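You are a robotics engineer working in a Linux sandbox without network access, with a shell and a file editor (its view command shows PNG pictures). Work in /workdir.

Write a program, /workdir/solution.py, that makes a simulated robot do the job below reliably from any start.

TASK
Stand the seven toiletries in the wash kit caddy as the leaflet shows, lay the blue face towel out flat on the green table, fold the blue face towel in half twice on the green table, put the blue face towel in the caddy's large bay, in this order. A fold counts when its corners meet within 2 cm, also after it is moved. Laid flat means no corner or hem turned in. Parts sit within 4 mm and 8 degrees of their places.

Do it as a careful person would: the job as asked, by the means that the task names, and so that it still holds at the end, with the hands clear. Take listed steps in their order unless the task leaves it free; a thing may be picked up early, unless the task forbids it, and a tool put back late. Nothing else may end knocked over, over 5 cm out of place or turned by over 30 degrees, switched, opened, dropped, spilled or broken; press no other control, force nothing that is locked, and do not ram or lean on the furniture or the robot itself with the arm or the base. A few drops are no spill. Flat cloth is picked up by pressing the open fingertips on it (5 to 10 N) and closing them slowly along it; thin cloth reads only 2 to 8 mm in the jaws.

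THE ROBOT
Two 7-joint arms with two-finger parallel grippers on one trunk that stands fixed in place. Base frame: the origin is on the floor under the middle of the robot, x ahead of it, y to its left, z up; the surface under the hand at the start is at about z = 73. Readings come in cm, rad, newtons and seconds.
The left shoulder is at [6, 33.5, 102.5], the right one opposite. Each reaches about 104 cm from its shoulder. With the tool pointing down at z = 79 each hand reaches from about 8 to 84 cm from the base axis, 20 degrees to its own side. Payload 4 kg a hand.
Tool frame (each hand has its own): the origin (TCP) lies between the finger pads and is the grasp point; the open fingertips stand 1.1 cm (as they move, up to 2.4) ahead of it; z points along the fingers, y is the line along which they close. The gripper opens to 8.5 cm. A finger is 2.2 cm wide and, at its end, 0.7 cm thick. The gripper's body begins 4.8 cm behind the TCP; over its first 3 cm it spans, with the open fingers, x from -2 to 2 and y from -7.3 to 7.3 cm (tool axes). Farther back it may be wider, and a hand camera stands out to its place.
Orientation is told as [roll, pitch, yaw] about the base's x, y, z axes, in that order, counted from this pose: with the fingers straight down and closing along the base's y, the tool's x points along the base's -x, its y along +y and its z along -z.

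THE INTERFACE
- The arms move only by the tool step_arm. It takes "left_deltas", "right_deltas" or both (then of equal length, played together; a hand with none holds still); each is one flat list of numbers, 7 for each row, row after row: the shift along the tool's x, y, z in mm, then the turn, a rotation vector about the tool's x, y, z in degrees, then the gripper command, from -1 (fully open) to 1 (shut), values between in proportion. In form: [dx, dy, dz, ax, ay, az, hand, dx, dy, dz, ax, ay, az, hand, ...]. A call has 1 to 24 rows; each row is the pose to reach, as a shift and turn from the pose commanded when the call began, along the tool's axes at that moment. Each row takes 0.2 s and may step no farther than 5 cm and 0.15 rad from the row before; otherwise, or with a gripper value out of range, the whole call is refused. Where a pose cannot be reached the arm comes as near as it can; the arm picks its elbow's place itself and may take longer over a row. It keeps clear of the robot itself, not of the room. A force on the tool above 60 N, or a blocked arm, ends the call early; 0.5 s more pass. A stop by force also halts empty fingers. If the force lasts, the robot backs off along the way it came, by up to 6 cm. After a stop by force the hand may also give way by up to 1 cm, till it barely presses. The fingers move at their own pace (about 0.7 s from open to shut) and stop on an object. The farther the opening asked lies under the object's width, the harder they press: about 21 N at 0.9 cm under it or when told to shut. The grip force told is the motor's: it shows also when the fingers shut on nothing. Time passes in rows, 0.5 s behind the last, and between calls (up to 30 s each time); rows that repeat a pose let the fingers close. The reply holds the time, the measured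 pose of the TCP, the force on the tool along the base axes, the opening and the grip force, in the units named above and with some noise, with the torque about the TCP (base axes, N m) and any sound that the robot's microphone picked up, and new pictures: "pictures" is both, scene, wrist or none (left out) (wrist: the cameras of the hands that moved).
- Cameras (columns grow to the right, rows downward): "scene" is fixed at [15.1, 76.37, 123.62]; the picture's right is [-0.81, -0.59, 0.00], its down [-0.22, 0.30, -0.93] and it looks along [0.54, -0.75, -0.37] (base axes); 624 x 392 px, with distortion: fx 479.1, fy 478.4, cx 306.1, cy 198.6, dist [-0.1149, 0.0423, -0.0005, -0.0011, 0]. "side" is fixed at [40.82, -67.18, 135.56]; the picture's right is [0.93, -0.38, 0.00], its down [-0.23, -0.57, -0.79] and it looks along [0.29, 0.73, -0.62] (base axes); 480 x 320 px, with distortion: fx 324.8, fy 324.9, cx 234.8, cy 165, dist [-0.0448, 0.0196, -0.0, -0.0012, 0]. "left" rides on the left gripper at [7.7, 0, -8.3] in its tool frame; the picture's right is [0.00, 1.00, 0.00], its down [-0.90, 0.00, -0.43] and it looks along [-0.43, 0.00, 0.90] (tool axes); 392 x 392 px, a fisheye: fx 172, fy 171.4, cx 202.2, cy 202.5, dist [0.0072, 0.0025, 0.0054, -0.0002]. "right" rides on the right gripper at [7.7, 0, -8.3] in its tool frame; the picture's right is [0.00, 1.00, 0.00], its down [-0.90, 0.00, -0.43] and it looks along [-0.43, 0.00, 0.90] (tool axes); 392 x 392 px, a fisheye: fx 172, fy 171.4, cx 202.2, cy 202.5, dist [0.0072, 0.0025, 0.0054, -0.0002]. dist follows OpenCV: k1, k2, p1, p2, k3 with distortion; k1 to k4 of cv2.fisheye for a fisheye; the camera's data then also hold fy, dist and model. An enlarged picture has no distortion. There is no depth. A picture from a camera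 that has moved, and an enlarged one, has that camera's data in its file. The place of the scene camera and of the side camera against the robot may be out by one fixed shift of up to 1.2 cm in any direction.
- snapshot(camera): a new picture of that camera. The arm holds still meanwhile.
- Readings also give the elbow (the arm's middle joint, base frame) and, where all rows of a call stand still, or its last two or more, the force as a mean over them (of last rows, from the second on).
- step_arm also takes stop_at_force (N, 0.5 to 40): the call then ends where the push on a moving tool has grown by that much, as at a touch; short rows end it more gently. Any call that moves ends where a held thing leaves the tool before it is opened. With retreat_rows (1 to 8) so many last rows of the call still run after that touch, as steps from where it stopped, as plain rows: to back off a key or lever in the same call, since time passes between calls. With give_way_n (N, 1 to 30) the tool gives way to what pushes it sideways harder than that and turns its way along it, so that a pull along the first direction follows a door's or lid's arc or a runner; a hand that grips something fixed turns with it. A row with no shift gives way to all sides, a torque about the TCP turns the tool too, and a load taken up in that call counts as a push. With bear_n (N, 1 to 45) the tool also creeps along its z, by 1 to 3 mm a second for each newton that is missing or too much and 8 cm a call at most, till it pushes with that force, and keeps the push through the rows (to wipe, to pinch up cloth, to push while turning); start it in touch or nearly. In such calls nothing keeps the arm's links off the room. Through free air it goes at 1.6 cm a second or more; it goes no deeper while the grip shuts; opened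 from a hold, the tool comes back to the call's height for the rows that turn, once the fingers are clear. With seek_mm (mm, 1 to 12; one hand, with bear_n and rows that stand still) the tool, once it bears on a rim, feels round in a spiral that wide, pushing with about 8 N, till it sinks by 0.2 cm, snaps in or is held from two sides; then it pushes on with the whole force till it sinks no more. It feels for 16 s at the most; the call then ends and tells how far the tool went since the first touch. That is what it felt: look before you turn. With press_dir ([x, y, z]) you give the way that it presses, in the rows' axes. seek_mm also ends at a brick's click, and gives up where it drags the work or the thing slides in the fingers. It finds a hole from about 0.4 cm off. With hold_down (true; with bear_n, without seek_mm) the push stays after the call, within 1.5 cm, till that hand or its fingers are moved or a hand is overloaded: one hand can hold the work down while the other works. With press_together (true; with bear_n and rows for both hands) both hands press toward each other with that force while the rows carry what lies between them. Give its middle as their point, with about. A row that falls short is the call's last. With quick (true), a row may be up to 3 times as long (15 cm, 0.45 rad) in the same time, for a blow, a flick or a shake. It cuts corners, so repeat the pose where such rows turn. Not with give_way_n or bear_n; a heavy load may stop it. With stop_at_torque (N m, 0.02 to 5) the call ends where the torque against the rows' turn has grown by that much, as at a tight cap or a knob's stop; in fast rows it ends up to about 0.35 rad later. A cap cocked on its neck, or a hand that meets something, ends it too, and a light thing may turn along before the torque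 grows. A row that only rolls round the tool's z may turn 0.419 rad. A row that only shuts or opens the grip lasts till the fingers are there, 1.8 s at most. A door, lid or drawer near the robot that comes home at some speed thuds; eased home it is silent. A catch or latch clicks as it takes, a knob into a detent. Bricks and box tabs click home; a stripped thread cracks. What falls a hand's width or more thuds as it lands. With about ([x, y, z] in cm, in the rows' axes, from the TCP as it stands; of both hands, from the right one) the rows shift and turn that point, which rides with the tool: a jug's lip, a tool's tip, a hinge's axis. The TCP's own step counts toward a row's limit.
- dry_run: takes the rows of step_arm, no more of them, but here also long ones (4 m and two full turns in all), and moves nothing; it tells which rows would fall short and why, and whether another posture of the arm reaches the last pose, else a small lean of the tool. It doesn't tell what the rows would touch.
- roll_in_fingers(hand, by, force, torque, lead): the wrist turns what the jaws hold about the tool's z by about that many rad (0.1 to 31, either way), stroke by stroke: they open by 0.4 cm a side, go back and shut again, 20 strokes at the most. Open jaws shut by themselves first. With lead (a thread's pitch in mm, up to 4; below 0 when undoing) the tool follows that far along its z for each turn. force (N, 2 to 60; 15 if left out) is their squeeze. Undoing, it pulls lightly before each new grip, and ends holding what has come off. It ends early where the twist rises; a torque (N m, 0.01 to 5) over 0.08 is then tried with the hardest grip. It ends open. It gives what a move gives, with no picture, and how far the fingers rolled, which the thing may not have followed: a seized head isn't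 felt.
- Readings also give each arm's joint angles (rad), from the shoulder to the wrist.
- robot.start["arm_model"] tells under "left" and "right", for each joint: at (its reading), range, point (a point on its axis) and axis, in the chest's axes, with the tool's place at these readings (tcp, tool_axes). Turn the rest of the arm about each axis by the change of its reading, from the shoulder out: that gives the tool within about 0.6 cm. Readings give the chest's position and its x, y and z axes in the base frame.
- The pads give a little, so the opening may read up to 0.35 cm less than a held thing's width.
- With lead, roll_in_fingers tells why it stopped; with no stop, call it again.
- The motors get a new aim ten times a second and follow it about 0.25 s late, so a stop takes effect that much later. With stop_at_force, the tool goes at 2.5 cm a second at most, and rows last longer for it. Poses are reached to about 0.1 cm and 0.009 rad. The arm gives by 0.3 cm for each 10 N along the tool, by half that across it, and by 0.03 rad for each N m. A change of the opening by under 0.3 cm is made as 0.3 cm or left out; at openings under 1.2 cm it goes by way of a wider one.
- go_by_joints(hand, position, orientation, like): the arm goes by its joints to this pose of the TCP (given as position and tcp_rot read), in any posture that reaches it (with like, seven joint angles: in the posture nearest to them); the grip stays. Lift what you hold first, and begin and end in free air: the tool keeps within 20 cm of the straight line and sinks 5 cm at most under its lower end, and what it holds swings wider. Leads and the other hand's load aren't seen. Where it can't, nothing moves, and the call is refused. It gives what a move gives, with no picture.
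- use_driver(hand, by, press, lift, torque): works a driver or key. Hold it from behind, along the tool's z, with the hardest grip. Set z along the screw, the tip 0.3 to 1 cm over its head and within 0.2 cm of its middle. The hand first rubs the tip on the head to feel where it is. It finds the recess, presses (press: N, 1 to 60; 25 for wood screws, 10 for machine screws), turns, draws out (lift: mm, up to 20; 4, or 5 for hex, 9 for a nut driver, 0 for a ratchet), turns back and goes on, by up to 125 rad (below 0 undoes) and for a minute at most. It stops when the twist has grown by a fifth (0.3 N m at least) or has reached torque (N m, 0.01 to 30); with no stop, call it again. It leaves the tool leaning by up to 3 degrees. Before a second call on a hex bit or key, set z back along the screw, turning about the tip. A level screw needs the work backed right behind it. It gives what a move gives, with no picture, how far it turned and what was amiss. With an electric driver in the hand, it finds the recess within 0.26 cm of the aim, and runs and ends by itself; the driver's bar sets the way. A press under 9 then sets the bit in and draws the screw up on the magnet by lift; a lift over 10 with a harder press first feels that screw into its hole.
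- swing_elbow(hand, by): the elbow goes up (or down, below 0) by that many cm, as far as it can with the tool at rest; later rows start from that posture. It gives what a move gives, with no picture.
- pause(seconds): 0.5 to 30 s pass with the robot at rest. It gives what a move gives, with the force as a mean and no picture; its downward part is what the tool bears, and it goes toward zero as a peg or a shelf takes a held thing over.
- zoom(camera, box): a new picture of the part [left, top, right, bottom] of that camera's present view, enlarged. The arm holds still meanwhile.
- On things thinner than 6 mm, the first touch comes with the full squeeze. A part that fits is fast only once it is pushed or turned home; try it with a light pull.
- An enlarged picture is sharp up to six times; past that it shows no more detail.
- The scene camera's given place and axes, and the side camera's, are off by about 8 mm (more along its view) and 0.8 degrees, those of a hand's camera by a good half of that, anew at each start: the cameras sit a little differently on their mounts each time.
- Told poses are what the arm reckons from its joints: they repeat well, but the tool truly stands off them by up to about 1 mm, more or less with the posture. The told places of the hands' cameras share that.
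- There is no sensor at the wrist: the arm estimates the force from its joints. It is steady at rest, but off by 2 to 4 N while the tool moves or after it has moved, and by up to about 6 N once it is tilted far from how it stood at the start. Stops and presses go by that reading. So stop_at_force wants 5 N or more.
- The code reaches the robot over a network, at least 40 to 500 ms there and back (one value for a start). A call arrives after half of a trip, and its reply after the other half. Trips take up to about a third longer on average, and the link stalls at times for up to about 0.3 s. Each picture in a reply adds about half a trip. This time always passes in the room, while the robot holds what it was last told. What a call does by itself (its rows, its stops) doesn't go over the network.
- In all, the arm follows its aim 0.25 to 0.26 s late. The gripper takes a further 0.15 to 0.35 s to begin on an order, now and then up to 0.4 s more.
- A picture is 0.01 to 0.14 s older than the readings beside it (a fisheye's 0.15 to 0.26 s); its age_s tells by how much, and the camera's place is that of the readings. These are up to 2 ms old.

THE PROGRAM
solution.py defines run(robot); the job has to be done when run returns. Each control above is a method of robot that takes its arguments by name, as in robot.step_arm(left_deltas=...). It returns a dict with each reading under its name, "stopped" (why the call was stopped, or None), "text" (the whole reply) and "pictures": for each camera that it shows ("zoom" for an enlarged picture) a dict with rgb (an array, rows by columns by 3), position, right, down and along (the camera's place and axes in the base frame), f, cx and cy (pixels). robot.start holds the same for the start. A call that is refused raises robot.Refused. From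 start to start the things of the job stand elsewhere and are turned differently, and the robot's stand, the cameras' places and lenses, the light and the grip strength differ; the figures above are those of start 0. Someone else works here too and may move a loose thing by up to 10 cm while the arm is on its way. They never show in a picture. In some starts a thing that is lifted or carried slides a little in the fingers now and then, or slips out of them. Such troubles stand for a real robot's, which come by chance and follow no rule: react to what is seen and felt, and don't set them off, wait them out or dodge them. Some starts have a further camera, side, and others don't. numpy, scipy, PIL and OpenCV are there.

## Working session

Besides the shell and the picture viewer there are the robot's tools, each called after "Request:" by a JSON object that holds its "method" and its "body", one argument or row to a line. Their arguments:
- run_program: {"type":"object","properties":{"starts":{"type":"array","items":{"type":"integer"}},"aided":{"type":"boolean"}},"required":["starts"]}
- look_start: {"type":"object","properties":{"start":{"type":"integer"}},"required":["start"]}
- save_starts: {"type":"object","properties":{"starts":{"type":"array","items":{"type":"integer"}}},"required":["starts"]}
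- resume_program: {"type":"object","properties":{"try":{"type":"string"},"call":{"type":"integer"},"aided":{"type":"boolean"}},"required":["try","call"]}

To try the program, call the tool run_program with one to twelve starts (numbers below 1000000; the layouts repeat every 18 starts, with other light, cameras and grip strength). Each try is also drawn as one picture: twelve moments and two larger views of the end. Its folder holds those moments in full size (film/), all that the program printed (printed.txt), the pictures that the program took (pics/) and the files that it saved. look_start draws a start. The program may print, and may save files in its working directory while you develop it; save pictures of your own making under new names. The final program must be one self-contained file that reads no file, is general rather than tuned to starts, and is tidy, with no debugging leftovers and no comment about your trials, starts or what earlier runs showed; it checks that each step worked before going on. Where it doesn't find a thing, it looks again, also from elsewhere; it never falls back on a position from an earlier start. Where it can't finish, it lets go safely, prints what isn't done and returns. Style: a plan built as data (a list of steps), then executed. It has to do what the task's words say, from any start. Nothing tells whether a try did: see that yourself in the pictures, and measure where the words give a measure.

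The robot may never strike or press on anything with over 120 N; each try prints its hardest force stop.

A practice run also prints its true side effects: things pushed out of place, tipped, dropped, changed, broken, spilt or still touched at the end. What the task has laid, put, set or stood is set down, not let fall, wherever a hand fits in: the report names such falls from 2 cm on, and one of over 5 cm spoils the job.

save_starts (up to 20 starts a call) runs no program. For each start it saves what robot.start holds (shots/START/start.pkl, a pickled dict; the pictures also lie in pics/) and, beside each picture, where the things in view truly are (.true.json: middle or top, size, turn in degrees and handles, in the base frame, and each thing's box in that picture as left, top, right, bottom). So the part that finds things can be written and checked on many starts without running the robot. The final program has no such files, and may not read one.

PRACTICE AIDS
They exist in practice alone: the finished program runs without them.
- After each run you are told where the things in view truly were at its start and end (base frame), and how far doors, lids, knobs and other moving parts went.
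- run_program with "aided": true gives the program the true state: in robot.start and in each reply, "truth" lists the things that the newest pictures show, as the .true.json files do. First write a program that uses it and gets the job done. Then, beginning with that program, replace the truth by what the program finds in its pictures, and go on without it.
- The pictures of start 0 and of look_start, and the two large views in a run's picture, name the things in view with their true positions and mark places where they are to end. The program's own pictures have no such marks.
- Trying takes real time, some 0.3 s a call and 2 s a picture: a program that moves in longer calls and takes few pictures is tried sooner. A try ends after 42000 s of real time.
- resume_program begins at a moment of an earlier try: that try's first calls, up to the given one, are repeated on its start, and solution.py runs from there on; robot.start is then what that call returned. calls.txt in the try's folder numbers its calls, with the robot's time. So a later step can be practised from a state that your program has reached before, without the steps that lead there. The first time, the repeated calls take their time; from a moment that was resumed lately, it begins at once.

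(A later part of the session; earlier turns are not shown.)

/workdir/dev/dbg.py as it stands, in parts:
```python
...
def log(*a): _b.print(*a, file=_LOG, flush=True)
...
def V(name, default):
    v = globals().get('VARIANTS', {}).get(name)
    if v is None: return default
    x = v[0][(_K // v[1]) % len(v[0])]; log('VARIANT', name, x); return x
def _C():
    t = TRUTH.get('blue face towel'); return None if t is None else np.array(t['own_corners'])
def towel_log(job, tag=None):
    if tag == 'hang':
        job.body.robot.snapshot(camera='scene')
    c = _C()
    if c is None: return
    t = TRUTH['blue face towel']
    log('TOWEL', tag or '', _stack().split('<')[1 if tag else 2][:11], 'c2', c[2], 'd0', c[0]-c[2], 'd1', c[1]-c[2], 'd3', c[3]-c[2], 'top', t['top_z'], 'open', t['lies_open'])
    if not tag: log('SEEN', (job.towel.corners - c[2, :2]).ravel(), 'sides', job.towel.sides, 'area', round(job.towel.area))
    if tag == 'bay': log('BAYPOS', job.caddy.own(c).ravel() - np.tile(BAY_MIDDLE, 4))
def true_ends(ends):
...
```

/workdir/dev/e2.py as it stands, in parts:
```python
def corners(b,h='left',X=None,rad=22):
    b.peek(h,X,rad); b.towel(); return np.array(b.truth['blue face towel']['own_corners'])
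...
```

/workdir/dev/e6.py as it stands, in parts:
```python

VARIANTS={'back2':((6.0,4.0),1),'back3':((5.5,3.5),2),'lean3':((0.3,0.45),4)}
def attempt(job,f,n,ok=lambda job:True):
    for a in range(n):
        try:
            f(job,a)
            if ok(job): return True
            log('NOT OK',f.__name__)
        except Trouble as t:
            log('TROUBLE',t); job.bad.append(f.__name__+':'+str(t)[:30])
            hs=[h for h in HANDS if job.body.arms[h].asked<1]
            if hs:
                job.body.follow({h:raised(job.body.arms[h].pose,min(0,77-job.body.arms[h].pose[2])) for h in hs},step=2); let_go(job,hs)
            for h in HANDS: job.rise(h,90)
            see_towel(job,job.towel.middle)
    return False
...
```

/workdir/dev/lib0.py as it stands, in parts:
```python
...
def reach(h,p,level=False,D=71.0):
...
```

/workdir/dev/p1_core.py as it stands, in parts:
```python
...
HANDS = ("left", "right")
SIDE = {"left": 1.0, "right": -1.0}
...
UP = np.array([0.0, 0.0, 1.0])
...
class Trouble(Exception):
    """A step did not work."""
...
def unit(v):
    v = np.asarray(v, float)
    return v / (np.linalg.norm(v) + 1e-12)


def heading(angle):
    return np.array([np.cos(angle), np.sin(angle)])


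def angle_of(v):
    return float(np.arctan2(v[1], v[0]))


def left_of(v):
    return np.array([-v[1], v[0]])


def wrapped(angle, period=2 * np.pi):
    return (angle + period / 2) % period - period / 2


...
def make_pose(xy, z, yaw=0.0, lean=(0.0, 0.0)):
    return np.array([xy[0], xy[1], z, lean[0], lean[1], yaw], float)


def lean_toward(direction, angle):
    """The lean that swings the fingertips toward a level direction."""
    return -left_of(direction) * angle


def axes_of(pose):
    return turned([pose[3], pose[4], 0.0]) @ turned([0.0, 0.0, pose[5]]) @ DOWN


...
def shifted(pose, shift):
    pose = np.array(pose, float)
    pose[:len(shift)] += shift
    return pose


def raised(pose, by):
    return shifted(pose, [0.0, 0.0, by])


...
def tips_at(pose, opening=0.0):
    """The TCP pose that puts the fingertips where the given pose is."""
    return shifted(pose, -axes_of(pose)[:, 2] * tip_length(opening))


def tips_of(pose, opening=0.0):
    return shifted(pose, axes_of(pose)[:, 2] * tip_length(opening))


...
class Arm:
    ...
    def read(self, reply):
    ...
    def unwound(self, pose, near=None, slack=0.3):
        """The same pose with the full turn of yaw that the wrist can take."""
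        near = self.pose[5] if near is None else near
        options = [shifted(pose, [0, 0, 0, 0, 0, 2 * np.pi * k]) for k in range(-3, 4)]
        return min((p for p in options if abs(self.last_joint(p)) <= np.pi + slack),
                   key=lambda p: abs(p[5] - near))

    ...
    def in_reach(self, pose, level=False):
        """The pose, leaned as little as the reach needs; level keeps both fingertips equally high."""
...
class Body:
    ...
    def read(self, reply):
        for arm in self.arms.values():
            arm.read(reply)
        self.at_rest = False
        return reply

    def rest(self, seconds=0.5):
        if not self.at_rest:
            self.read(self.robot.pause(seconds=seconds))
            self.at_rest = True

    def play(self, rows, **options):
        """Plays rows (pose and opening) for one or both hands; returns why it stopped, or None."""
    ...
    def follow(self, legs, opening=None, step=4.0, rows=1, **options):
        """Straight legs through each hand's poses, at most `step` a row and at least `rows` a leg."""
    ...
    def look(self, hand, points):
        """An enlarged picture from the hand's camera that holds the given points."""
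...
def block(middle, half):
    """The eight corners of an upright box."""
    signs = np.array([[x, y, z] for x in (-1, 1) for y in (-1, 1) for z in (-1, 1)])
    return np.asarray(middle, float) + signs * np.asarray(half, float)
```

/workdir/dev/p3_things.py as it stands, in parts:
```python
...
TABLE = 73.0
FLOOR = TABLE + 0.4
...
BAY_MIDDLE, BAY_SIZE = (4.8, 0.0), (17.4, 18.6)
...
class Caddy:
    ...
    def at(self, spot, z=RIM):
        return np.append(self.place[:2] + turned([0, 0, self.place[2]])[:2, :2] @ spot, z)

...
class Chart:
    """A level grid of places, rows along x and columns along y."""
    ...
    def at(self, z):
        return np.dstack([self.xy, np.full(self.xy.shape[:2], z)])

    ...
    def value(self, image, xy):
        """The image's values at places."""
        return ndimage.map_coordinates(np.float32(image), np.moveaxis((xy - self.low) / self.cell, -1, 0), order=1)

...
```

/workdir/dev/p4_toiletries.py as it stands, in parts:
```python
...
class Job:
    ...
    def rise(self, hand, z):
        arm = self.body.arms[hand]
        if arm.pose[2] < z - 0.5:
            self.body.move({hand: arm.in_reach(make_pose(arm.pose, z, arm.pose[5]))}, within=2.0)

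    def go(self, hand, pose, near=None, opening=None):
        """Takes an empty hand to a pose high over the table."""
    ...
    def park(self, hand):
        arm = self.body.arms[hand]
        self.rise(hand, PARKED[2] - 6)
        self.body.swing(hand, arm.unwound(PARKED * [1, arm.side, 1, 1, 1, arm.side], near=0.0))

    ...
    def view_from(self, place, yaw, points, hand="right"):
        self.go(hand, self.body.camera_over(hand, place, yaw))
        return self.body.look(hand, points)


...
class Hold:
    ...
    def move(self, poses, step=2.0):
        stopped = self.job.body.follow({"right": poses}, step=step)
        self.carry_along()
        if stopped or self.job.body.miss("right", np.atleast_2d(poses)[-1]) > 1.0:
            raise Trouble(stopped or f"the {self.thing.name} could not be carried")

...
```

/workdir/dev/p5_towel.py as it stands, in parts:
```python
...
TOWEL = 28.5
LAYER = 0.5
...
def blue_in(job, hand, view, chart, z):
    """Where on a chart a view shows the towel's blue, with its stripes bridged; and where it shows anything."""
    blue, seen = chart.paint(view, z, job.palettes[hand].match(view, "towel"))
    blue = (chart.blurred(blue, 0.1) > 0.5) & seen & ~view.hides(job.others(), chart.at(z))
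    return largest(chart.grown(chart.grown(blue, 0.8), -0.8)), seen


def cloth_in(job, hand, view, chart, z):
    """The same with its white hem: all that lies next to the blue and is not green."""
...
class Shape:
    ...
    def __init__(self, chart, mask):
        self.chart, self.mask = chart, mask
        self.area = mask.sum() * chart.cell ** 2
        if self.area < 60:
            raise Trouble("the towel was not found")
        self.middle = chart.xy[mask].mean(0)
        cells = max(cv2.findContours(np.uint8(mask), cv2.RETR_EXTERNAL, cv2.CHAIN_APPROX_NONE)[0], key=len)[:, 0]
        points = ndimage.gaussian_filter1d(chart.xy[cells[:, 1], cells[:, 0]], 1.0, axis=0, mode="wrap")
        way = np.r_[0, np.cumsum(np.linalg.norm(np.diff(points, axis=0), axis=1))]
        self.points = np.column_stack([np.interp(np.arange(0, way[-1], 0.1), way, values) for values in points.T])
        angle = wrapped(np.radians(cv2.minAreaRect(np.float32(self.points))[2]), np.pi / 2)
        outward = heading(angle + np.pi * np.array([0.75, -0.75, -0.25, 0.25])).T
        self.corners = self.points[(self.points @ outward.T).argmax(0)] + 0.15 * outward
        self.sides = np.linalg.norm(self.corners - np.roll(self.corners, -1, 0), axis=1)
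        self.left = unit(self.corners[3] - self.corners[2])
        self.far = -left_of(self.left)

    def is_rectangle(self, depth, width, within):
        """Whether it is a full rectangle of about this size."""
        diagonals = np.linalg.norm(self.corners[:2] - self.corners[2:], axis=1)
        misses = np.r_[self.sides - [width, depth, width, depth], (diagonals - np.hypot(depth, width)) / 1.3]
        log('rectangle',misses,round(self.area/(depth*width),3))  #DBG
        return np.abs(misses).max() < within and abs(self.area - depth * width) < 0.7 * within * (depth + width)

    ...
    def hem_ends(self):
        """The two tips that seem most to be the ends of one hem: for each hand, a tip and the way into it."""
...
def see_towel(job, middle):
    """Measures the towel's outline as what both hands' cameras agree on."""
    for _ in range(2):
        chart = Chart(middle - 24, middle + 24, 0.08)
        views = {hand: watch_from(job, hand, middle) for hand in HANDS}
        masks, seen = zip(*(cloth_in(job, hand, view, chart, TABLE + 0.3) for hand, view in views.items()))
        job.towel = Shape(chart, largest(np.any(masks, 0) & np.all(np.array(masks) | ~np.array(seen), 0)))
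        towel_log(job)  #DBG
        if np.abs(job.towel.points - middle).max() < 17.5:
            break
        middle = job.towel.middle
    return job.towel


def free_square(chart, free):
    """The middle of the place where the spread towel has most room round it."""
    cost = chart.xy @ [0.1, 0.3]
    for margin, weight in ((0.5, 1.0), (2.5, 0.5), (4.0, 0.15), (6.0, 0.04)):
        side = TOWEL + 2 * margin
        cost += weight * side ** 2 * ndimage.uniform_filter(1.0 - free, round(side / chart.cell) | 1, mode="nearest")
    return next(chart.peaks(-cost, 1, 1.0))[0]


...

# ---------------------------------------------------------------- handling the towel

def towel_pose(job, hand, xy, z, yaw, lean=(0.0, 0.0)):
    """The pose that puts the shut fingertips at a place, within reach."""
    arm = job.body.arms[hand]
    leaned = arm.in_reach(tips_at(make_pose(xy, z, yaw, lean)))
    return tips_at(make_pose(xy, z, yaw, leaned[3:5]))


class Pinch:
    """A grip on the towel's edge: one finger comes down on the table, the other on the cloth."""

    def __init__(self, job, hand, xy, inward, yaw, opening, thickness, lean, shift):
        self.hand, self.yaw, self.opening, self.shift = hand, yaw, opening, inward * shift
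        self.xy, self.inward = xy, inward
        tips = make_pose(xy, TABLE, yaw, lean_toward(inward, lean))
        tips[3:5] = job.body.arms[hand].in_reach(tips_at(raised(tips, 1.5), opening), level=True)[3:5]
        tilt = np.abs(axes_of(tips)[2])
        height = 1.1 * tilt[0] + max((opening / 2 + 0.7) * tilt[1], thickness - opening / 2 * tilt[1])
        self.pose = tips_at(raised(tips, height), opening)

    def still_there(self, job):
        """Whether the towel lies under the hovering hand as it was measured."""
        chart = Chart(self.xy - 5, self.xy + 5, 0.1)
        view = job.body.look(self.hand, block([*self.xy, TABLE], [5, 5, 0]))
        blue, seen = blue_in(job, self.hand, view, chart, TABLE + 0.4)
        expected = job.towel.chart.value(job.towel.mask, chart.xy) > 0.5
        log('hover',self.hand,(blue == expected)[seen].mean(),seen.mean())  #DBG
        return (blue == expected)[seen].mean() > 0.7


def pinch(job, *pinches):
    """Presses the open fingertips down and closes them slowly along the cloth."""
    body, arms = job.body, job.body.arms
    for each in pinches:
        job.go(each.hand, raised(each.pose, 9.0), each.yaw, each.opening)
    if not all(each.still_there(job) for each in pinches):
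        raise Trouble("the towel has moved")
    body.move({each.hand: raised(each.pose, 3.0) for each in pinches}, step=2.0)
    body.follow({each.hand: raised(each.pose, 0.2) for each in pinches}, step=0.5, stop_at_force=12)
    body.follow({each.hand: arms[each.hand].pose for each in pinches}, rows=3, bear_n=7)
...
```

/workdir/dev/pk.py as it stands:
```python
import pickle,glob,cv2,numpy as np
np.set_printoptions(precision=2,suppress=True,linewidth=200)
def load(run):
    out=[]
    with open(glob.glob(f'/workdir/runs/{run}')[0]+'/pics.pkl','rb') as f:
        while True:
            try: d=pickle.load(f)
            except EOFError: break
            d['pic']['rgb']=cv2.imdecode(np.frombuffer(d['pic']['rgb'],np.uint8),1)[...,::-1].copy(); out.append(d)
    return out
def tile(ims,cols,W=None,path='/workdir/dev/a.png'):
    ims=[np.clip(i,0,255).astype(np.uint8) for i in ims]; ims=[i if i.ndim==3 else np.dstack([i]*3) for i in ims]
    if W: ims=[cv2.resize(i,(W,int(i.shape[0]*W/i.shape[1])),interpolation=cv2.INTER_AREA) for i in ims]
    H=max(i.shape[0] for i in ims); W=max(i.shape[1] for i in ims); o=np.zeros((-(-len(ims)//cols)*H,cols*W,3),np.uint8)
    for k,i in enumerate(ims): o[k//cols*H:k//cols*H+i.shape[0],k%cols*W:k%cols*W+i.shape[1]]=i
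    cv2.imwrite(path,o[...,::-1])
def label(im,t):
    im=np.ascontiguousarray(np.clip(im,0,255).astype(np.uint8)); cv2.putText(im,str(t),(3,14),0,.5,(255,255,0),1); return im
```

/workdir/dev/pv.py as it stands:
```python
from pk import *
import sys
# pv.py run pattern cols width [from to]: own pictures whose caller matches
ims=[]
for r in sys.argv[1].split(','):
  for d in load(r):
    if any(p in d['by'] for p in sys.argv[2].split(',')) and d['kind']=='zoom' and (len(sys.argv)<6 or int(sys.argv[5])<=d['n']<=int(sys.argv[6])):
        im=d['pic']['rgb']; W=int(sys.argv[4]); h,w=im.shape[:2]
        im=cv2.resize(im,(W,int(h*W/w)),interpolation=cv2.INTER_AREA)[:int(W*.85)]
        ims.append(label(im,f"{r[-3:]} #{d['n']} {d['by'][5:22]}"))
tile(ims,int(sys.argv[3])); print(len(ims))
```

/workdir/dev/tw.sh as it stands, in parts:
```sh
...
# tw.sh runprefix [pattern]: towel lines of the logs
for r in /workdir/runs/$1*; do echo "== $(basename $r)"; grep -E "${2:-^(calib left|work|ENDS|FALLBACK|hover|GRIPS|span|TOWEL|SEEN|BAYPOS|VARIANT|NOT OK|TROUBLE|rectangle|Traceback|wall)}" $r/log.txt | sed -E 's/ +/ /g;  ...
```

```bash
cd /workdir && python3 - <<'E'
s=open('dev/p5_towel.py').read()
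head=s[:s.index("# ---------------------------------------------------------------- handling the towel")]
head=head.replace('''def free_square(chart, free):''','''def corner_below(job, hand, index):
    """Measures a corner of the outline anew, from the hand that holds cloth near it."""
    corner = job.towel.corners[index]
    outward = unit(corner - job.towel.corners[index - 1]) + unit(corner - job.towel.corners[index - 3])
    chart = Chart(corner - 6, corner + 6, 0.06)
    view = job.body.look(hand, block([*corner, TABLE], [6, 6, 0]))
    cloth, seen = cloth_in(job, hand, view, chart, TABLE + 0.4)
    points = chart.xy[cloth & seen & (np.linalg.norm(chart.xy - corner, axis=2) < 3.0)]
    found = points[(points @ outward).argmax()] + 0.1 * outward if len(points) else corner
    corner_log(index, found, corner)  #DBG
    return found if np.linalg.norm(found - corner) < 2.7 else corner


def free_square(chart, free):''')
tail='''# ---------------------------------------------------------------- handling the towel

def towel_pose(job, hand, xy, z, yaw, lean=(0.0, 0.0)):
    """The pose that puts the shut fingertips at a place, within reach."""
    arm = job.body.arms[hand]
    leaned = arm.in_reach(tips_at(make_pose(xy, z, yaw, lean)))
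    return tips_at(make_pose(xy, z, yaw, leaned[3:5]))


class Pinch:
    """A grip on the towel's edge: one finger comes down on the table, the other on the cloth."""

    def __init__(self, job, hand, xy, inward, yaw, opening, thickness, lean):
        self.hand, self.xy, self.inward, self.opening, self.lean = hand, xy, inward, opening, lean
        tips = make_pose(xy, TABLE, yaw, lean_toward(inward, lean))
        tips[3:5] = job.body.arms[hand].in_reach(tips_at(raised(tips, 1.5), opening), level=True)[3:5]
        tilt = np.abs(axes_of(tips)[2])
        height = 1.1 * tilt[0] + max((opening / 2 + 0.7) * tilt[1], thickness - opening / 2 * tilt[1])
        self.pose = tips_at(raised(tips, height), opening)

    def still_there(self, job):
        """Whether the towel lies under the hovering hand as it was measured."""
        chart = Chart(self.xy - 5, self.xy + 5, 0.1)
        view = job.body.look(self.hand, block([*self.xy, TABLE], [5, 5, 0]))
        blue, seen = blue_in(job, self.hand, view, chart, TABLE + 0.4)
        expected = job.towel.chart.value(job.towel.mask, chart.xy) > 0.5
        log('hover',self.hand,(blue == expected)[seen].mean(),seen.mean())  #DBG
        return (blue == expected)[seen].mean() > 0.7

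    def rolling_shut(self, pose, thickness):
        """Rows that keep one fingertip still on the cloth while the other slides up to it on the table."""
        def half_way(opening, lean):
            return opening / 2 * np.append(self.inward * np.cos(lean), np.sin(lean))

        inner, rows = tips_of(pose, self.opening)[:3] + half_way(self.opening, self.lean), []
        for opening in np.arange(self.opening - 0.35, thickness + 1.19, -0.35):
            lean = np.arcsin(thickness / (opening + 0.7))
            tips = inner - half_way(opening, lean)
            leaned = make_pose(tips, tips[2], pose[5], self.pose[3:5] + lean_toward(self.inward, lean - self.lean))
            rows.append(np.append(tips_at(leaned, opening), opening))
        return rows + 2 * rows[-1:]


def press_on(job, pinches):
    """Presses the open fingertips down."""
    body, arms = job.body, job.body.arms
    for each in pinches:
        job.go(each.hand, raised(each.pose, 9.0), each.pose[5], each.opening)
        each.pose[5] = arms[each.hand].unwound(each.pose)[5]
    if not job.towel.confirmed and not all(each.still_there(job) for each in pinches):
        raise Trouble("the towel has moved")
    body.move({each.hand: raised(each.pose, 3.0) for each in pinches}, step=2.0)
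    body.follow({each.hand: raised(each.pose, 0.2) for each in pinches}, step=0.5, stop_at_force=12)
    if max(arms[each.hand].pose[2] - each.pose[2] for each in pinches) > 2.5:
        raise Trouble("something is in the way of the fingers")
    body.follow({each.hand: arms[each.hand].pose for each in pinches}, rows=3, bear_n=7)


def take_up(job, hands):
    """Eases the shut fingers off the table; tells where their tips are."""
    arms = job.body.arms
    job.body.follow({hand: raised(arms[hand].pose, 0.9) for hand in hands}, rows=2)
    log('GRIPS',[arms[hand].opening for hand in hands])  #DBG
    holds_cloth(job, hands)
    return {hand: tips_of(arms[hand].pose)[:2] for hand in hands}


def pinch(job, pinches, shift):
    """Closes the pressed fingertips slowly along the cloth, while the hands move in by `shift`."""
    press_on(job, pinches)
    job.body.follow({each.hand: shifted(job.body.arms[each.hand].pose, shift * each.inward) for each in pinches},
                    0.0, rows=8, bear_n=7)
    return take_up(job, [each.hand for each in pinches])


def holds_cloth(job, hands):
    if min(job.body.arms[hand].opening for hand in hands) < 0.1:
        raise Trouble("the towel is not in the fingers")


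def lead(job, legs, step=2.2):
    """Moves hands that hold the towel."""
    job.body.move(legs, step=step, within=1.5)
    holds_cloth(job, legs)


def let_go(job, outward, opening, sweep=0.0):
    """Opens each hand by its outer finger, strokes the pinched end flat with the inner one, and rises."""
    body, arms = job.body, job.body.arms
    body.follow({hand: shifted(arms[hand].pose, way * (opening - arms[hand].opening) / 2)
                 for hand, way in outward.items()}, opening, rows=3)
    if sweep:
        body.follow({hand: shifted(arms[hand].pose, way * sweep) for hand, way in outward.items()}, step=0.6)
    body.move({hand: arms[hand].in_reach(raised(arms[hand].pose, 7.0)) for hand in outward}, step=1.5, within=2.0)


def arc(job, hand, start, end, yaw):
    """Poses that take the fingertips over in an arch, from one place to just short of another."""
    shares = np.linspace(0, 1, 17)[1:-1]
    points = start + np.outer(shares, end - start) + np.outer(11.0 * np.sin(np.pi * shares) ** 0.9, UP)
    return [towel_pose(job, hand, point, point[2], yaw) for point in points]


def lay_out(job, attempt):
    """Lifts the towel by the ends of one hem and draws it out over the table, that hem first."""
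    towel = job.towel
    ends, pinches = towel.hem_ends(), []
    true_ends({h: e[0] for h, e in ends.items()})  #DBG
    along = unit(ends["left"][0] - ends["right"][0])
    way = np.sign((towel.middle - ends["right"][0]) @ left_of(along))
    spread = towel.area > 0.8 * TOWEL ** 2
    for hand, (tip, into) in ends.items():
        turn, straight = -SIDE[hand] * way, angle_of(-SIDE[hand] * along)
        hem = heading(straight + np.clip(wrapped(angle_of(into) - turn * np.pi / 4 - straight), -0.45, 0.45))
        side, yaw = turn * left_of(hem), angle_of(-SIDE[hand] * hem) - np.pi / 2 + np.pi * SIDE[hand]
        deeper = 0.3 * (attempt % 3)
        pinches.append(Pinch(job, hand, tip + 1.8 * hem + 1.2 * side, side, yaw + np.pi / 2 * SIDE[hand], 4.2, LAYER, 0.05)
                       if spread else Pinch(job, hand, tip + (1.6 + deeper) * (hem + side), hem, yaw, 5.0, LAYER, 0.1))
    held = pinch(job, pinches, 1.7 if spread else 1.0)
    x, y = job.work_place

    def both(ahead, z, span):
        return {hand: towel_pose(job, hand, (x + way * ahead, y + SIDE[hand] * span / 2), TABLE + z,
                                 np.pi * SIDE[hand] * (1.5 if spread else 1.0),
                                 lean_toward(heading(0.0), 0.0 if spread else 0.15 * way)) for hand in HANDS}

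    lead(job, {hand: raised(job.body.arms[hand].pose, 8.0) for hand in HANDS})
    lead(job, both(-13, 31, max(np.linalg.norm(held["left"] - held["right"]), 19.0)), step=1.6)
    taut = job.body.follow(both(-14.6, 31, TOWEL - (3.5 if spread else 5.5)), step=0.5, stop_at_force=14)
    job.body.rest(1.0)
    span = job.left.pose[1] - job.right.pose[1] - (0.6 if taut else 0.0)
    log('span',span,taut)  #DBG
    last = 10.0 if spread else 11.4
    legs = [both(ahead, z, span) for ahead, z in ((-14.6, 28), (-7.6, 21), (6.4, 7), (last - 1.5, 2), (last, 0.8))]
    lead(job, {hand: [poses[hand] for poses in legs] for hand in HANDS})
    let_go(job, {hand: way * heading(0.0) if spread else heading(SIDE[hand] * np.pi / 2) for hand in HANDS},
           2.2, 2.0 if spread else 3.0)
    see_towel(job, job.work_place)


def is_flat(towel):
    return towel.is_rectangle(28.6, 28.9, 1.2)


def fold_away(job, attempt):
    """Both hands lay the near corners on the far ones, a little to the right, where the second fold evens it out."""
    towel = job.towel
    along = unit(towel.corners[0] - towel.corners[1])
    inward = -left_of(along)
    yaws = {hand: angle_of(inward) + 1.5 * np.pi * SIDE[hand] for hand in HANDS}
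    held = pinch(job, [Pinch(job, hand, corner + 1.2 * inward - 1.8 * SIDE[hand] * along, inward,
                             yaws[hand], 4.2, LAYER, 0.05) for hand, corner in zip(HANDS, towel.corners)], 1.7)
    span = np.linalg.norm(held["left"] - held["right"])

    def ends(far_left, far_right):
        left = unit(far_left - far_right)
        middle = (far_left + far_right) / 2 + 3.0 * left_of(left) - 0.8 * left
        return {hand: np.append(middle + SIDE[hand] * span / 2 * left, TABLE + 1.3) for hand in HANDS}

    lead(job, {hand: arc(job, hand, np.append(held[hand], TABLE + 0.4), end - np.append(towel.far, 0), yaws[hand])
               for hand, end in ends(towel.corners[3], towel.corners[2]).items()}, step=4.5)
    lead(job, {hand: towel_pose(job, hand, end, end[2], yaws[hand])
               for hand, end in ends(corner_below(job, "left", 3), corner_below(job, "right", 2)).items()}, step=0.8)
    towel_log(job,'hang')  #DBG
    let_go(job, dict.fromkeys(HANDS, towel.far), 2.5, V('sweep1',0.0))
    see_towel(job, towel.middle + 5 * towel.far)


def fold_across(job, attempt):
    """The left hand lays the left end of the folded towel on its right end."""
    towel = job.towel
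    yaw, back = angle_of(towel.far) + np.pi, 4.5
    down_left, down_right = (unit(towel.corners[near] - towel.corners[far]) for near, far in ((0, 3), (1, 2)))
    job.rise("right", TABLE + 20)
    job.go("right", shifted(job.right.pose, [-6.0, -20.0]))
    held = pinch(job, [Pinch(job, "left", towel.corners[3] + back * down_left - 1.7 * towel.left, -towel.left,
                             yaw, 4.6, 2.2 * LAYER, 0.17)], 1.6)["left"]
    offset = back * down_right + 5.4 * towel.left
    lead(job, {"left": arc(job, "left", np.append(held, TABLE + 0.5),
                           np.append(towel.corners[2] + offset + towel.left, TABLE + 2.5), yaw)}, step=4.5)
    lead(job, {"left": towel_pose(job, "left", corner_below(job, "left", 2) + offset, TABLE + 2.5, yaw)}, step=0.8)
    towel_log(job,'hang')  #DBG
    let_go(job, {"left": -towel.left}, 2.8, 3.5)
    see_towel(job, towel.middle - 7 * towel.left)


def put_in_bay(job, attempt):
    """The right hand takes all layers by their open edge and lays the towel in the large bay, its fold first."""
    towel, caddy, arm = job.towel, job.caddy, job.right
    job.park("left")
    back, opening = V('back3',5.0), V('w3',7.0)
    edge = towel.corners[2] + back * unit(towel.corners[1] - towel.corners[2])
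    grip = Pinch(job, "right", edge + (opening / 2 - 0.5) * towel.left, towel.left, angle_of(towel.far) - np.pi,
                 opening, 3.8 * LAYER, 1.5 / (opening + 0.7))
    press_on(job, [grip])
    job.body.play({"right": grip.rolling_shut(arm.pose, 3 * LAYER)}, bear_n=7)
    job.body.follow({"right": shifted(arm.pose, 0.3 * towel.left)}, 0.0, rows=4)
    held = take_up(job, ["right"])["right"]
    if arm.opening < 1.1:
        raise Trouble("not all layers of the towel are in the fingers")
    lead(job, {"right": [towel_pose(job, "right", held + aside * towel.left, TABLE + z, arm.pose[5],
                                    lean_toward(towel.left, lean))
                         for aside, z, lean in ((1, 5, 0.4), (3, 9, 0.3), (3, 15.5, 0.2))]}, step=1.8)
    towel_log(job,'hang')  #DBG
    ahead, left = BAY_MIDDLE[0] + 7.4 - back, left_of(heading(caddy.place[2]))
    end = (held - edge) @ towel.left - 7.9
    lead(job, {"right": [towel_pose(job, "right", caddy.at((ahead, aside)), FLOOR + z, caddy.place[2] - np.pi,
                                    lean_toward(left, lean))
                         for aside, z, lean in ((5.5, 15.1, 0.2), (5.5, 11, 0.2), (2.2, 8, 0.3),
                                                (end + 1.2, 4.8, 0.4), (end, 2.0, 0.4))]}, step=1.5)
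    towel_log(job,'hang')  #DBG
    job.body.move({"right": towel_pose(job, "right", caddy.at((ahead, end - 1.2)), FLOOR + 2.9, arm.pose[5])}, 4.0,
                  step=0.5, rows=5)
    towel_log(job,'hang')  #DBG
    let_go(job, {"right": -left}, 4.0, V('sweep3',2.5))
    view = job.view_from(caddy.at(BAY_MIDDLE, TABLE + 30), -np.pi, block(caddy.at(BAY_MIDDLE), [12, 12, 0]))
    towel_log(job,'bay')  #DBG
'''
s=head+tail
s=s.replace("self.chart, self.mask = chart, mask\n        self.area","self.chart, self.mask, self.confirmed = chart, mask, False\n        self.area")
s=s.replace('''    """Measures the towel's outline as what both hands' cameras agree on."""
    for _''','''    """Measures the towel's outline as what both hands' cameras agree on."""
    before = job.towel
    for _''').replace('''        middle = job.towel.middle
    return job.towel''','''        middle = job.towel.middle
    job.towel.confirmed = before is not None and np.abs(job.towel.corners - before.corners).max() < 0.4''').replace("< 17.5:","< 20.0:")
open('dev/p5_towel.py','w').write(s)
s=open('dev/dbg.py').read()
s+='''def corner_log(i, found, old):
    c = _C()
    if c is not None: log('CORNER', i, 'moved', found - old, 'err', found - c[i, :2], found - c[3 - i, :2])
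'''
s=s.replace("'top', t['top_z']","'top', t['top_z'], 'open', t['lies_open'], 'quad', (np.array(t['corners'])-c[2])[:,:2].ravel(), 'hands', *(np.array(_ST['read'][h+'_position'])-c[2] for h in HANDS), '|'").replace("'|', 'open', t['lies_open'])","'|')")
open('dev/dbg.py','w').write(s)
s=open('dev/e6.py').read()
s=s.replace("VARIANTS={'back2':((6.0,4.0),1),'back3':((5.5,3.5),2),'lean3':((0.3,0.45),4)}","VARIANTS={'sweep1':((0,2.0),3),'w3':((7.0,6.0),1),'sweep3':((2.5,0),2),'back3':((4.5,6.5),4)}")
s=s.replace("let_go(job,hs)","let_go(job,dict.fromkeys(hs,np.zeros(2)),4.0)")
open('dev/e6.py','w').write(s)
E
grep -n "quad" dev/dbg.py | cut -c1-330; sed -n 150,376p dev/p4_toiletries.py
```

```text
58:    log('TOWEL', tag or '', _stack().split('<')[1 if tag else 2][:11], 'c2', c[2], 'd0', c[0]-c[2], 'd1', c[1]-c[2], 'd3', c[3]-c[2], 'top', t['top_z'], 'open', t['lies_open'], 'quad', (np.array(t['corners'])-c[2])[:,:2].ravel(), 'hands', *(np.array(_ST['read'][h+'_position'])-c[2] for h in HANDS), '|')
        if any(look_down_on(job, thing, xy, job.right.pose[5]) for xy in thing.likely):
            thing.likely = [thing.foot[:2]]
            return
    raise Trouble(f"the {thing.name} was not found")


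def gripper_parts(opening):
    """Fingers, knuckles, body and camera: from and to along the tool's x, half width, lowest point."""
    return [(-1.1, 1.1, opening / 2 + 1.3, -2.4), (-1.7, 1.7, opening / 2 + 3.3, 1.7),
            (-2.0, 2.0, max(7.0, opening / 2 + 4.0), 3.5), (2.0, 10.5, 3.0, 6.5)]


def room_for(poses, parts, bodies):
    """The least gap between the parts, at any of the poses or above them, and the bodies."""
    points, gap = np.vstack([np.zeros((1, 3)), *bodies]), 9.0
    for pose in poses:
        x, y, z = ((points - pose[:3]) @ axes_of(pose)).T
        for back, front, half, low in parts:
            beyond = np.maximum([np.maximum(back - x, x - front), np.abs(y) - half, low + z], 0)
            gap = min(gap, np.sqrt((beyond ** 2).sum(0).min()))
    return gap


def plan_grip(job, thing):
    """The grip with the most room at both ends: its pose, the width held, and the yaw at the socket."""
    arm, caddy, others = job.right, job.caddy, job.others(thing)
    own_yaw = angle_of(thing.axes[:, 0])
    if thing.round:
        ways = [(yaw, thing.size[0], -1.5 * np.pi, 0.0) for yaw in np.arange(-np.pi, np.pi, 0.13)]
    else:
        ways = [(own_yaw + np.pi * k + turn, thing.size[side], end, 0.35 * side)
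                for k in (0, 1) for side, turn, end in ((0, np.pi / 2, 0.0), (1, 0.0, -1.5 * np.pi))]
    grips = []
    for yaw, width, end_yaw, cost in ways:
        end_yaw += caddy.place[2]
        for depth in (2.7, 2.0) if thing.round else (2.7, 1.7, 0.7, -0.2):
            pose = arm.unwound(make_pose(thing.foot, thing.foot[2] + thing.height - depth, yaw), end_yaw, slack=0.0)
            pose = arm.in_reach(pose, level=True)
            lean = turned([0, 0, end_yaw - pose[5]])[:2, :2] @ pose[3:5]
            end = make_pose(caddy.at(thing.socket), FLOOR + thing.height - depth, end_yaw, lean)
            room = min(room_for([pose], gripper_parts(width + 1.0), others),
                       1.5 * room_for([end], gripper_parts(width + 0.7), others))
            in_sight = room_for([pose], [(2.0, 6.0, 0.5, -1.0)], others) > 0.5
            merit = (min(room, 0.9) + 0.1 * min(room, 2) + 0.1 * depth + 0.15 * in_sight - cost
                     - 0.07 * abs(pose[5] - end_yaw) - 2 * np.linalg.norm(lean))
            if room > 0.1 and arm.stretch(pose) == 0:
                grips.append((merit, pose, width, end_yaw))
    if not grips:
        raise Trouble(f"there is no room to take the {thing.name}")
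    log('grip',thing.name,max(grips, key=lambda grip: grip[0]))  #DBG
    return max(grips, key=lambda grip: grip[0])[1:]


def settle(job, pose, within=0.04):
    """Nudges the right hand till a point 5 cm beyond its fingers is at its place."""
    arm = job.right
    for _ in range(4):
        miss = arm.pose[:3] + 5 * arm.axes[:, 2] - pose[:3] - 5 * axes_of(pose)[:, 2]
        if np.linalg.norm(miss[:2]) < within and job.body.miss("right", pose) < 0.25:
            break
        job.body.follow({"right": pose}, rows=2)


def pick(job, thing):
    """Grips a standing toiletry; returns the hold and the yaw for its socket."""
    body, arm = job.body, job.right
    pose, width, end_yaw = plan_grip(job, thing)
    if abs(pose[5] - arm.pose[5]) > 0.7:
        job.go("right", body.camera_over("right", [*thing.foot[:2], body.camera("right").place[2]], pose[5]), pose[5])
        if not look_down_on(job, thing, thing.foot[:2], pose[5], thing.foot[2]):
            raise Trouble(f"the {thing.name} has moved")
        pose, width, end_yaw = plan_grip(job, thing)
    hover = raised(pose, thing.foot[2] + thing.height + 3.2 - pose[2])
    body.move({"right": [arm.in_reach(raised(hover, 4.0)), arm.in_reach(hover)]}, width + 1.0)
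    view = body.look("right", block(thing.foot + UP * (thing.height - 1), [3.2, 3.2, 2.0]))
    if not still_stands(thing, view, job.palettes["right"]):
        raise Trouble(f"the {thing.name} has moved")
    body.follow({"right": pose}, step=0.5, stop_at_force=10)
    if body.miss("right", pose) > 0.6:
        raise Trouble(f"the fingers did not get round the {thing.name}")
    settle(job, pose, 0.06)
    body.grip(["right"], width - 0.6, rows=3)
    if not width - 0.4 < arm.opening < width + 0.3:
        raise Trouble(f"the {thing.name} is not in the fingers")
    return Hold(job, thing, width), end_yaw


class Hold:
    """A toiletry in the right hand: its foot and axes in the tool's axes, and the print on its face."""

    def __init__(self, job, thing, width):
        self.job, self.arm, self.thing, self.width = job, job.right, thing, width
        self.taken_from, self.pattern = thing.foot, None
        view = self.picture()
        if self.in_sight(view):
            thing.foot = fit_gripped(thing, view)
        self.foot, self.axes = (thing.foot - self.arm.pose[:3]) @ self.arm.axes, self.arm.axes.T @ thing.axes
        self.face = (self.face_in(view) - self.arm.pose[:3]) @ self.arm.axes
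        log('gripped',self.foot,self.in_sight(view))  #DBG
        self.check(view)

    def picture(self, also=()):
        thing = self.thing
        return self.job.body.look("right", [*(thing.hull() + (thing.hull() - thing.hull().mean(0)) * 0.25), *also])

    def face_in(self, view):
        thing = self.thing
        return thing.face((view.place - thing.foot) @ thing.axes) @ thing.axes.T + thing.foot

    def in_sight(self, view):
        nearer = [hull for hull in self.job.others(self.thing) if (hull.mean(0) - self.thing.foot) @ self.arm.axes[:, 0] > 1]
        return view.hides(nearer, self.face_in(view)).mean() < 0.15

    def carry_along(self):
        """Brings the thing's noted place up to date with the hand's."""
        self.thing.foot, self.thing.axes = self.arm.pose[:3] + self.arm.axes @ self.foot, self.arm.axes @ self.axes
        if self.arm.opening < self.width - 0.4:
            raise Trouble(f"the {self.thing.name} slipped out of the fingers")
        return self.thing.foot

    def check(self, view):
        """Notes how far the thing has slid along the pads since its print was first seen."""
        def slid(points, slides):
            turns = turned(np.multiply.outer(slides[..., 2], [0.0, 1.0, 0.0]))
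            return points @ np.swapaxes(turns, -1, -2) + (slides[..., :2] @ np.eye(3)[[0, 2]])[..., None, :]

        def seen(points):
            return print_of(view, points @ self.arm.axes.T + self.arm.pose[:3])

        if not self.in_sight(view):
            return
        if self.pattern is None:
            self.pattern = seen(self.face)
            return
        best = np.array([0.0, 1.3, 0.0])
        for steps, counts, skip in (((0.12, 0.1, 0.03), (9, 20, 5), 4), ((0.04, 0.04, 0.008), (4, 4, 4), 2),
                                    ((0.015, 0.015, 0.003), (3, 3, 3), 2)):
            slides, pattern = best + lattice(steps, counts), unit(self.pattern[::skip])
            scores = seen(slid(self.face[::skip], slides)) @ pattern
            best = slides[np.argmax(scores - np.abs(slides) @ [0.08, 0.05, 0.8])]
        log('slide',best*[1,1,57.3],round(scores.max(),2),round(seen(self.face[::skip]) @ pattern,2))  #DBG
        if scores.max() > max(0.5, seen(self.face[::skip]) @ pattern + 0.2):
            self.foot, self.face = slid(self.foot[None], best)[0], slid(self.face, best)
            self.axes = turned([0.0, best[2], 0.0]) @ self.axes
            self.carry_along()
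            log('SLID',self.foot)  #DBG

    def pose_for(self, foot, yaw):
        """The tool's pose that stands the thing upright at a place, with the fingers closing as at this yaw."""
        up = self.axes[:, 2]
        across = unit(np.array([0.0, 1.0, 0.0]) - up[1] * up)
        axes = turned([0.0, 0.0, yaw]) @ np.array([np.cross(across, up), across, up])
        return pose_of(foot - axes @ self.foot, axes, yaw)

    def move(self, poses, step=2.0):
        stopped = self.job.body.follow({"right": poses}, step=step)
        self.carry_along()
        if stopped or self.job.body.miss("right", np.atleast_2d(poses)[-1]) > 1.0:
            raise Trouble(stopped or f"the {self.thing.name} could not be carried")

    def lower(self, by, step, force):
        """Lowers the thing till it bears on something; returns the height of its foot."""
        self.job.body.follow({"right": raised(self.arm.pose, -by)}, step=step, stop_at_force=force)
        return self.carry_along()[2]

    def carry(self, xy, yaw):
        """Carries the thing, no higher than is needed, to stand above a place."""
        others = self.job.others(self.thing)
        radius = np.linalg.norm(self.thing.size[:2]) / 2 if not self.thing.round else self.width / 2
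        half = min(radius, self.thing.size[:2].sum() / 2 - self.width / 2) + abs(self.foot[0])
        parts = gripper_parts(self.width) + [(-half, half, self.width / 2, -self.foot[2])]
        here = self.carry_along()
        detours = sorted(((here[:2] + xy) / 2 + shift for shift in lattice((4.0, 4.0), (4, 4))),
                         key=lambda via: np.linalg.norm(via - here[:2]) + np.linalg.norm(via - xy))
        detours = [via for via in detours if (via > np.minimum(here[:2], xy) - 0.1).all() and via[0] < max(here[0], xy[0]) + 4]
        for z in TABLE + np.array([5.4, 8.6, 10.2, 12.0]):
            start, end = raised(self.arm.pose, max(z - here[2], 0.0)), self.pose_for(np.append(xy, z), yaw)
            need = 0.8 * min(1.2, room_for([start, end], parts, others))
            for via in detours[:25]:
                middle = np.append(via, (start + end)[2:] / 2)
                way = [*np.linspace(start, middle, 16), *np.linspace(middle, end, 16)]
                if all(room_for([pose], parts, others) > need for pose in way):
                    log('carry',z,via)  #DBG
                    return self.move([start, middle, end])
        raise Trouble(f"there is no way for the {self.thing.name}")

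    def release(self):
        body, arm = self.job.body, self.arm
        body.grip(["right"], self.width + 0.7, rows=2)
        body.move({"right": arm.in_reach(raised(arm.pose, 6.5), level=True)}, step=1.5)


def insert(job, hold, yaw):
    thing, caddy = hold.thing, job.caddy
    hold.carry(caddy.at(thing.socket)[:2], yaw)
    for gap in (3.0, 0.7):
        pose = hold.pose_for(caddy.at(thing.socket, RIM + gap), yaw)
        hold.move(pose, step=1.0)
        settle(job, pose, 0.1)
        view = hold.picture(block(caddy.at(thing.socket), [5.5, 5.5, 0]))
        hold.carry_along()
        hold.check(view)
        if not follow_caddy(job, view):
            raise Trouble("the caddy has moved")
    settle(job, hold.pose_for(caddy.at(thing.socket, RIM + 0.3), yaw), 0.03)
    if hold.lower(1.0, 0.15, 7) > RIM - 0.4:
        log('SEEK',thing.foot-caddy.at(thing.socket),job.right.force)  #DBG
        job.body.follow({"right": job.right.pose}, rows=4, bear_n=10, seek_mm=4)
    log('entered',hold.carry_along()-caddy.at(thing.socket),job.right.force)  #DBG
    if hold.lower(hold.carry_along()[2] - FLOOR + 0.1, 0.3, 9) > FLOOR + 0.9:
        raise Trouble(f"the {thing.name} did not go into its socket")
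    hold.release()


def is_stowed(job, thing):
    socket = job.caddy.at(thing.socket)[:2]
    thing.stowed = (look_down_on(job, thing, socket, job.right.pose[5], FLOOR)
                    and np.linalg.norm(thing.foot[:2] - socket) < 0.4)
    log('stowed',thing.name,thing.stowed)  #DBG
    return thing.stowed


def stand_in_caddy(job, thing):
    locate(job, thing)
    insert(job, *pick(job, thing))
    if not is_stowed(job, thing):
        raise Trouble(f"the {thing.name} does not stand in its socket")
```

```bash
cd /workdir && n=$(grep -n "caddy has moved" runs/011_start158/log.txt | head -1 | cut -d: -f1); sed -n "$((n-28)),$((n+8))p" runs/011_start158/log.txt | sed -E 's/ q\[[^]]*\]//g; s/ +/ /g; s/\[ /[/g; s/np.float64//g; s/array//g' | cut -c1-170; grep -h "^caddy" runs/011*/log.txt | awk '{print $(NF-1),$NF}' | sort -n | head -12 | tr '\n' ';'
```

```text
#245 362s step go<pick R[39.77 -19.26 92.2 ][0 0 108] F[2 -1 2] w4.55 g0
#246 362s step go<look_down_on<pick R[39.94 -19.37 92. ][0 0 108] F[2 -1 1] w4.55 g0
#248 363s zoom look_down_on<pick
fit_standing toothpaste box [42.21 -26.61 1.9 ] 1.0
colours 1.0 1.0
grip toothpaste box ((1.0594877892740555), ([42.21, -26.61, 80.8 , 0. , 0. , -4.39]), (2.4), (-4.609327890296695))
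#249 365s step pick R[42.25 -26.59 86.79][0 0 109] F[2 -1 0] w3.44 g0
#251 366s zoom pick
still 1.0 0.0
#252 369s step pick R[42.26 -26.64 80.75][0 0 109] F[2 0 2] w3.44 g0
#253 370s step settle<pick R[42.23 -26.52 80.81][0 0 109] F[2 0 1] w3.44 g0
#254 371s step settle<pick R[42.16 -26.67 80.82][0 0 108] F[3 0 0] w3.44 g0
#255 372s step settle<pick R[42.24 -26.67 80.8 ][0 0 109] F[3 -1 0] w3.44 g0
#256 373s step settle<pick R[42.17 -26.55 80.8 ][0 0 109] F[3 -2 0] w3.44 g0
#257 375s step grip<pick R[42.17 -26.55 80.82][0 0 109] F[3 -1 0] w2.36 g19
#259 376s zoom picture<__init__<pick
gripped [0.05 -0.02 7.82] True
carry 81.6 [46.29 -29.97]
#260 379s step carry<insert R[50.33 -33.3 89.4 ][0 0 96] F[1 0 0] w2.36 g20
#261 380s step insert R[50.35 -33.23 86.15][0 0 96] F[1 0 2] w2.36 g19
#263 382s zoom picture<insert
slide [-0.08 -0.01 0. ] 0.37 0.25
caddy [0.06 -0.23 0. ] 0.86 21
#264 384s step insert R[50.32 -33.47 83.89][0 0 96] F[2 -2 1] w2.36 g20
#265 385s step settle<insert R[50.45 -33.56 84.02][0 0 96] F[2 -1 1] w2.36 g20
#267 386s zoom picture<insert
slide [-0.17 -0.01 0. ] 0.6 0.01
SLID [-0.12 -0.02 7.82]
TROUBLE the caddy has moved
#268 386s zoom 
#269 389s step R[50.46 -33.52 83.21][0 0 96] F[2 -1 1] w2.36 g19 STOP stopped in row 5 (right hand): the force on the tool changed by as much as was asked; the 
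#270 391s step grip R[50.46 -33.65 83.2 ][0 0 96] F[2 -2 1] w3.17 g0
#271 392s step rise<go<look_down_on<is_stowed R[50.41 -33.54 92.45][0 0 96] F[2 0 0] w3.17 g0
#272 393s step go<look_down_on<is_stowed R[49.63 -25.96 92.45][0 0 96] F[2 0 -2] w3.17 g0
#274 394s zoom look_down_on<is_stowed
fit_standing toothpaste box [50.28 -32.18 1.61] 0.62
colours 0.99 0.92
0.86 21;0.92 75;0.92 77;0.92 79;0.92 79;0.92 87;0.92 87;0.92 87;0.92 88;0.92 89;0.92 89;0.92 89;
```

```bash
cd /workdir && sed -i "s/'top', t\['top_z'\], 'open', t\['lies_open'\], 'quad'/'top', t['top_z'], 'open', t['lies_open'], 'quad'/" dev/dbg.py; grep -E "^(caddy|grip|stowed|slide)" runs/011_start158/log.txt | sed -E 's/np.float64//g; s/array//g; s/ +/ /g' | cut -c1-110 | tail -14; cd dev; python3 pv.py 011_start158 "picture<" 4 420 215 270
```

```text
gripped [-0.01 0.01 4.92] True
slide [-0.02 -0.01 0. ] 0.96 0.8
caddy [ 0. 0. -0.] 1.0 66
slide [-0.01 0.01 -0.17] 0.96 0.95
caddy [-0. -0.03 -0. ] 1.0 50
stowed talc box True
grip toothpaste box ((1.0594929218217464), ([ 42.24, -26.62, 80.8 , 0. , 0. , -4.39]), (2.4), (-4.609327890296
grip toothpaste box ((1.0594877892740555), ([ 42.21, -26.61, 80.8 , 0. , 0. , -4.39]), (2.4), (-4.609327890296
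gripped [ 0.05 -0.02 7.82] True
slide [-0.08 -0.01 0. ] 0.37 0.25
caddy [ 0.06 -0.23 0. ] 0.86 21
slide [-0.17 -0.01 0. ] 0.6 0.01
stowed toothpaste box False
stowed toothpaste box False
6
```

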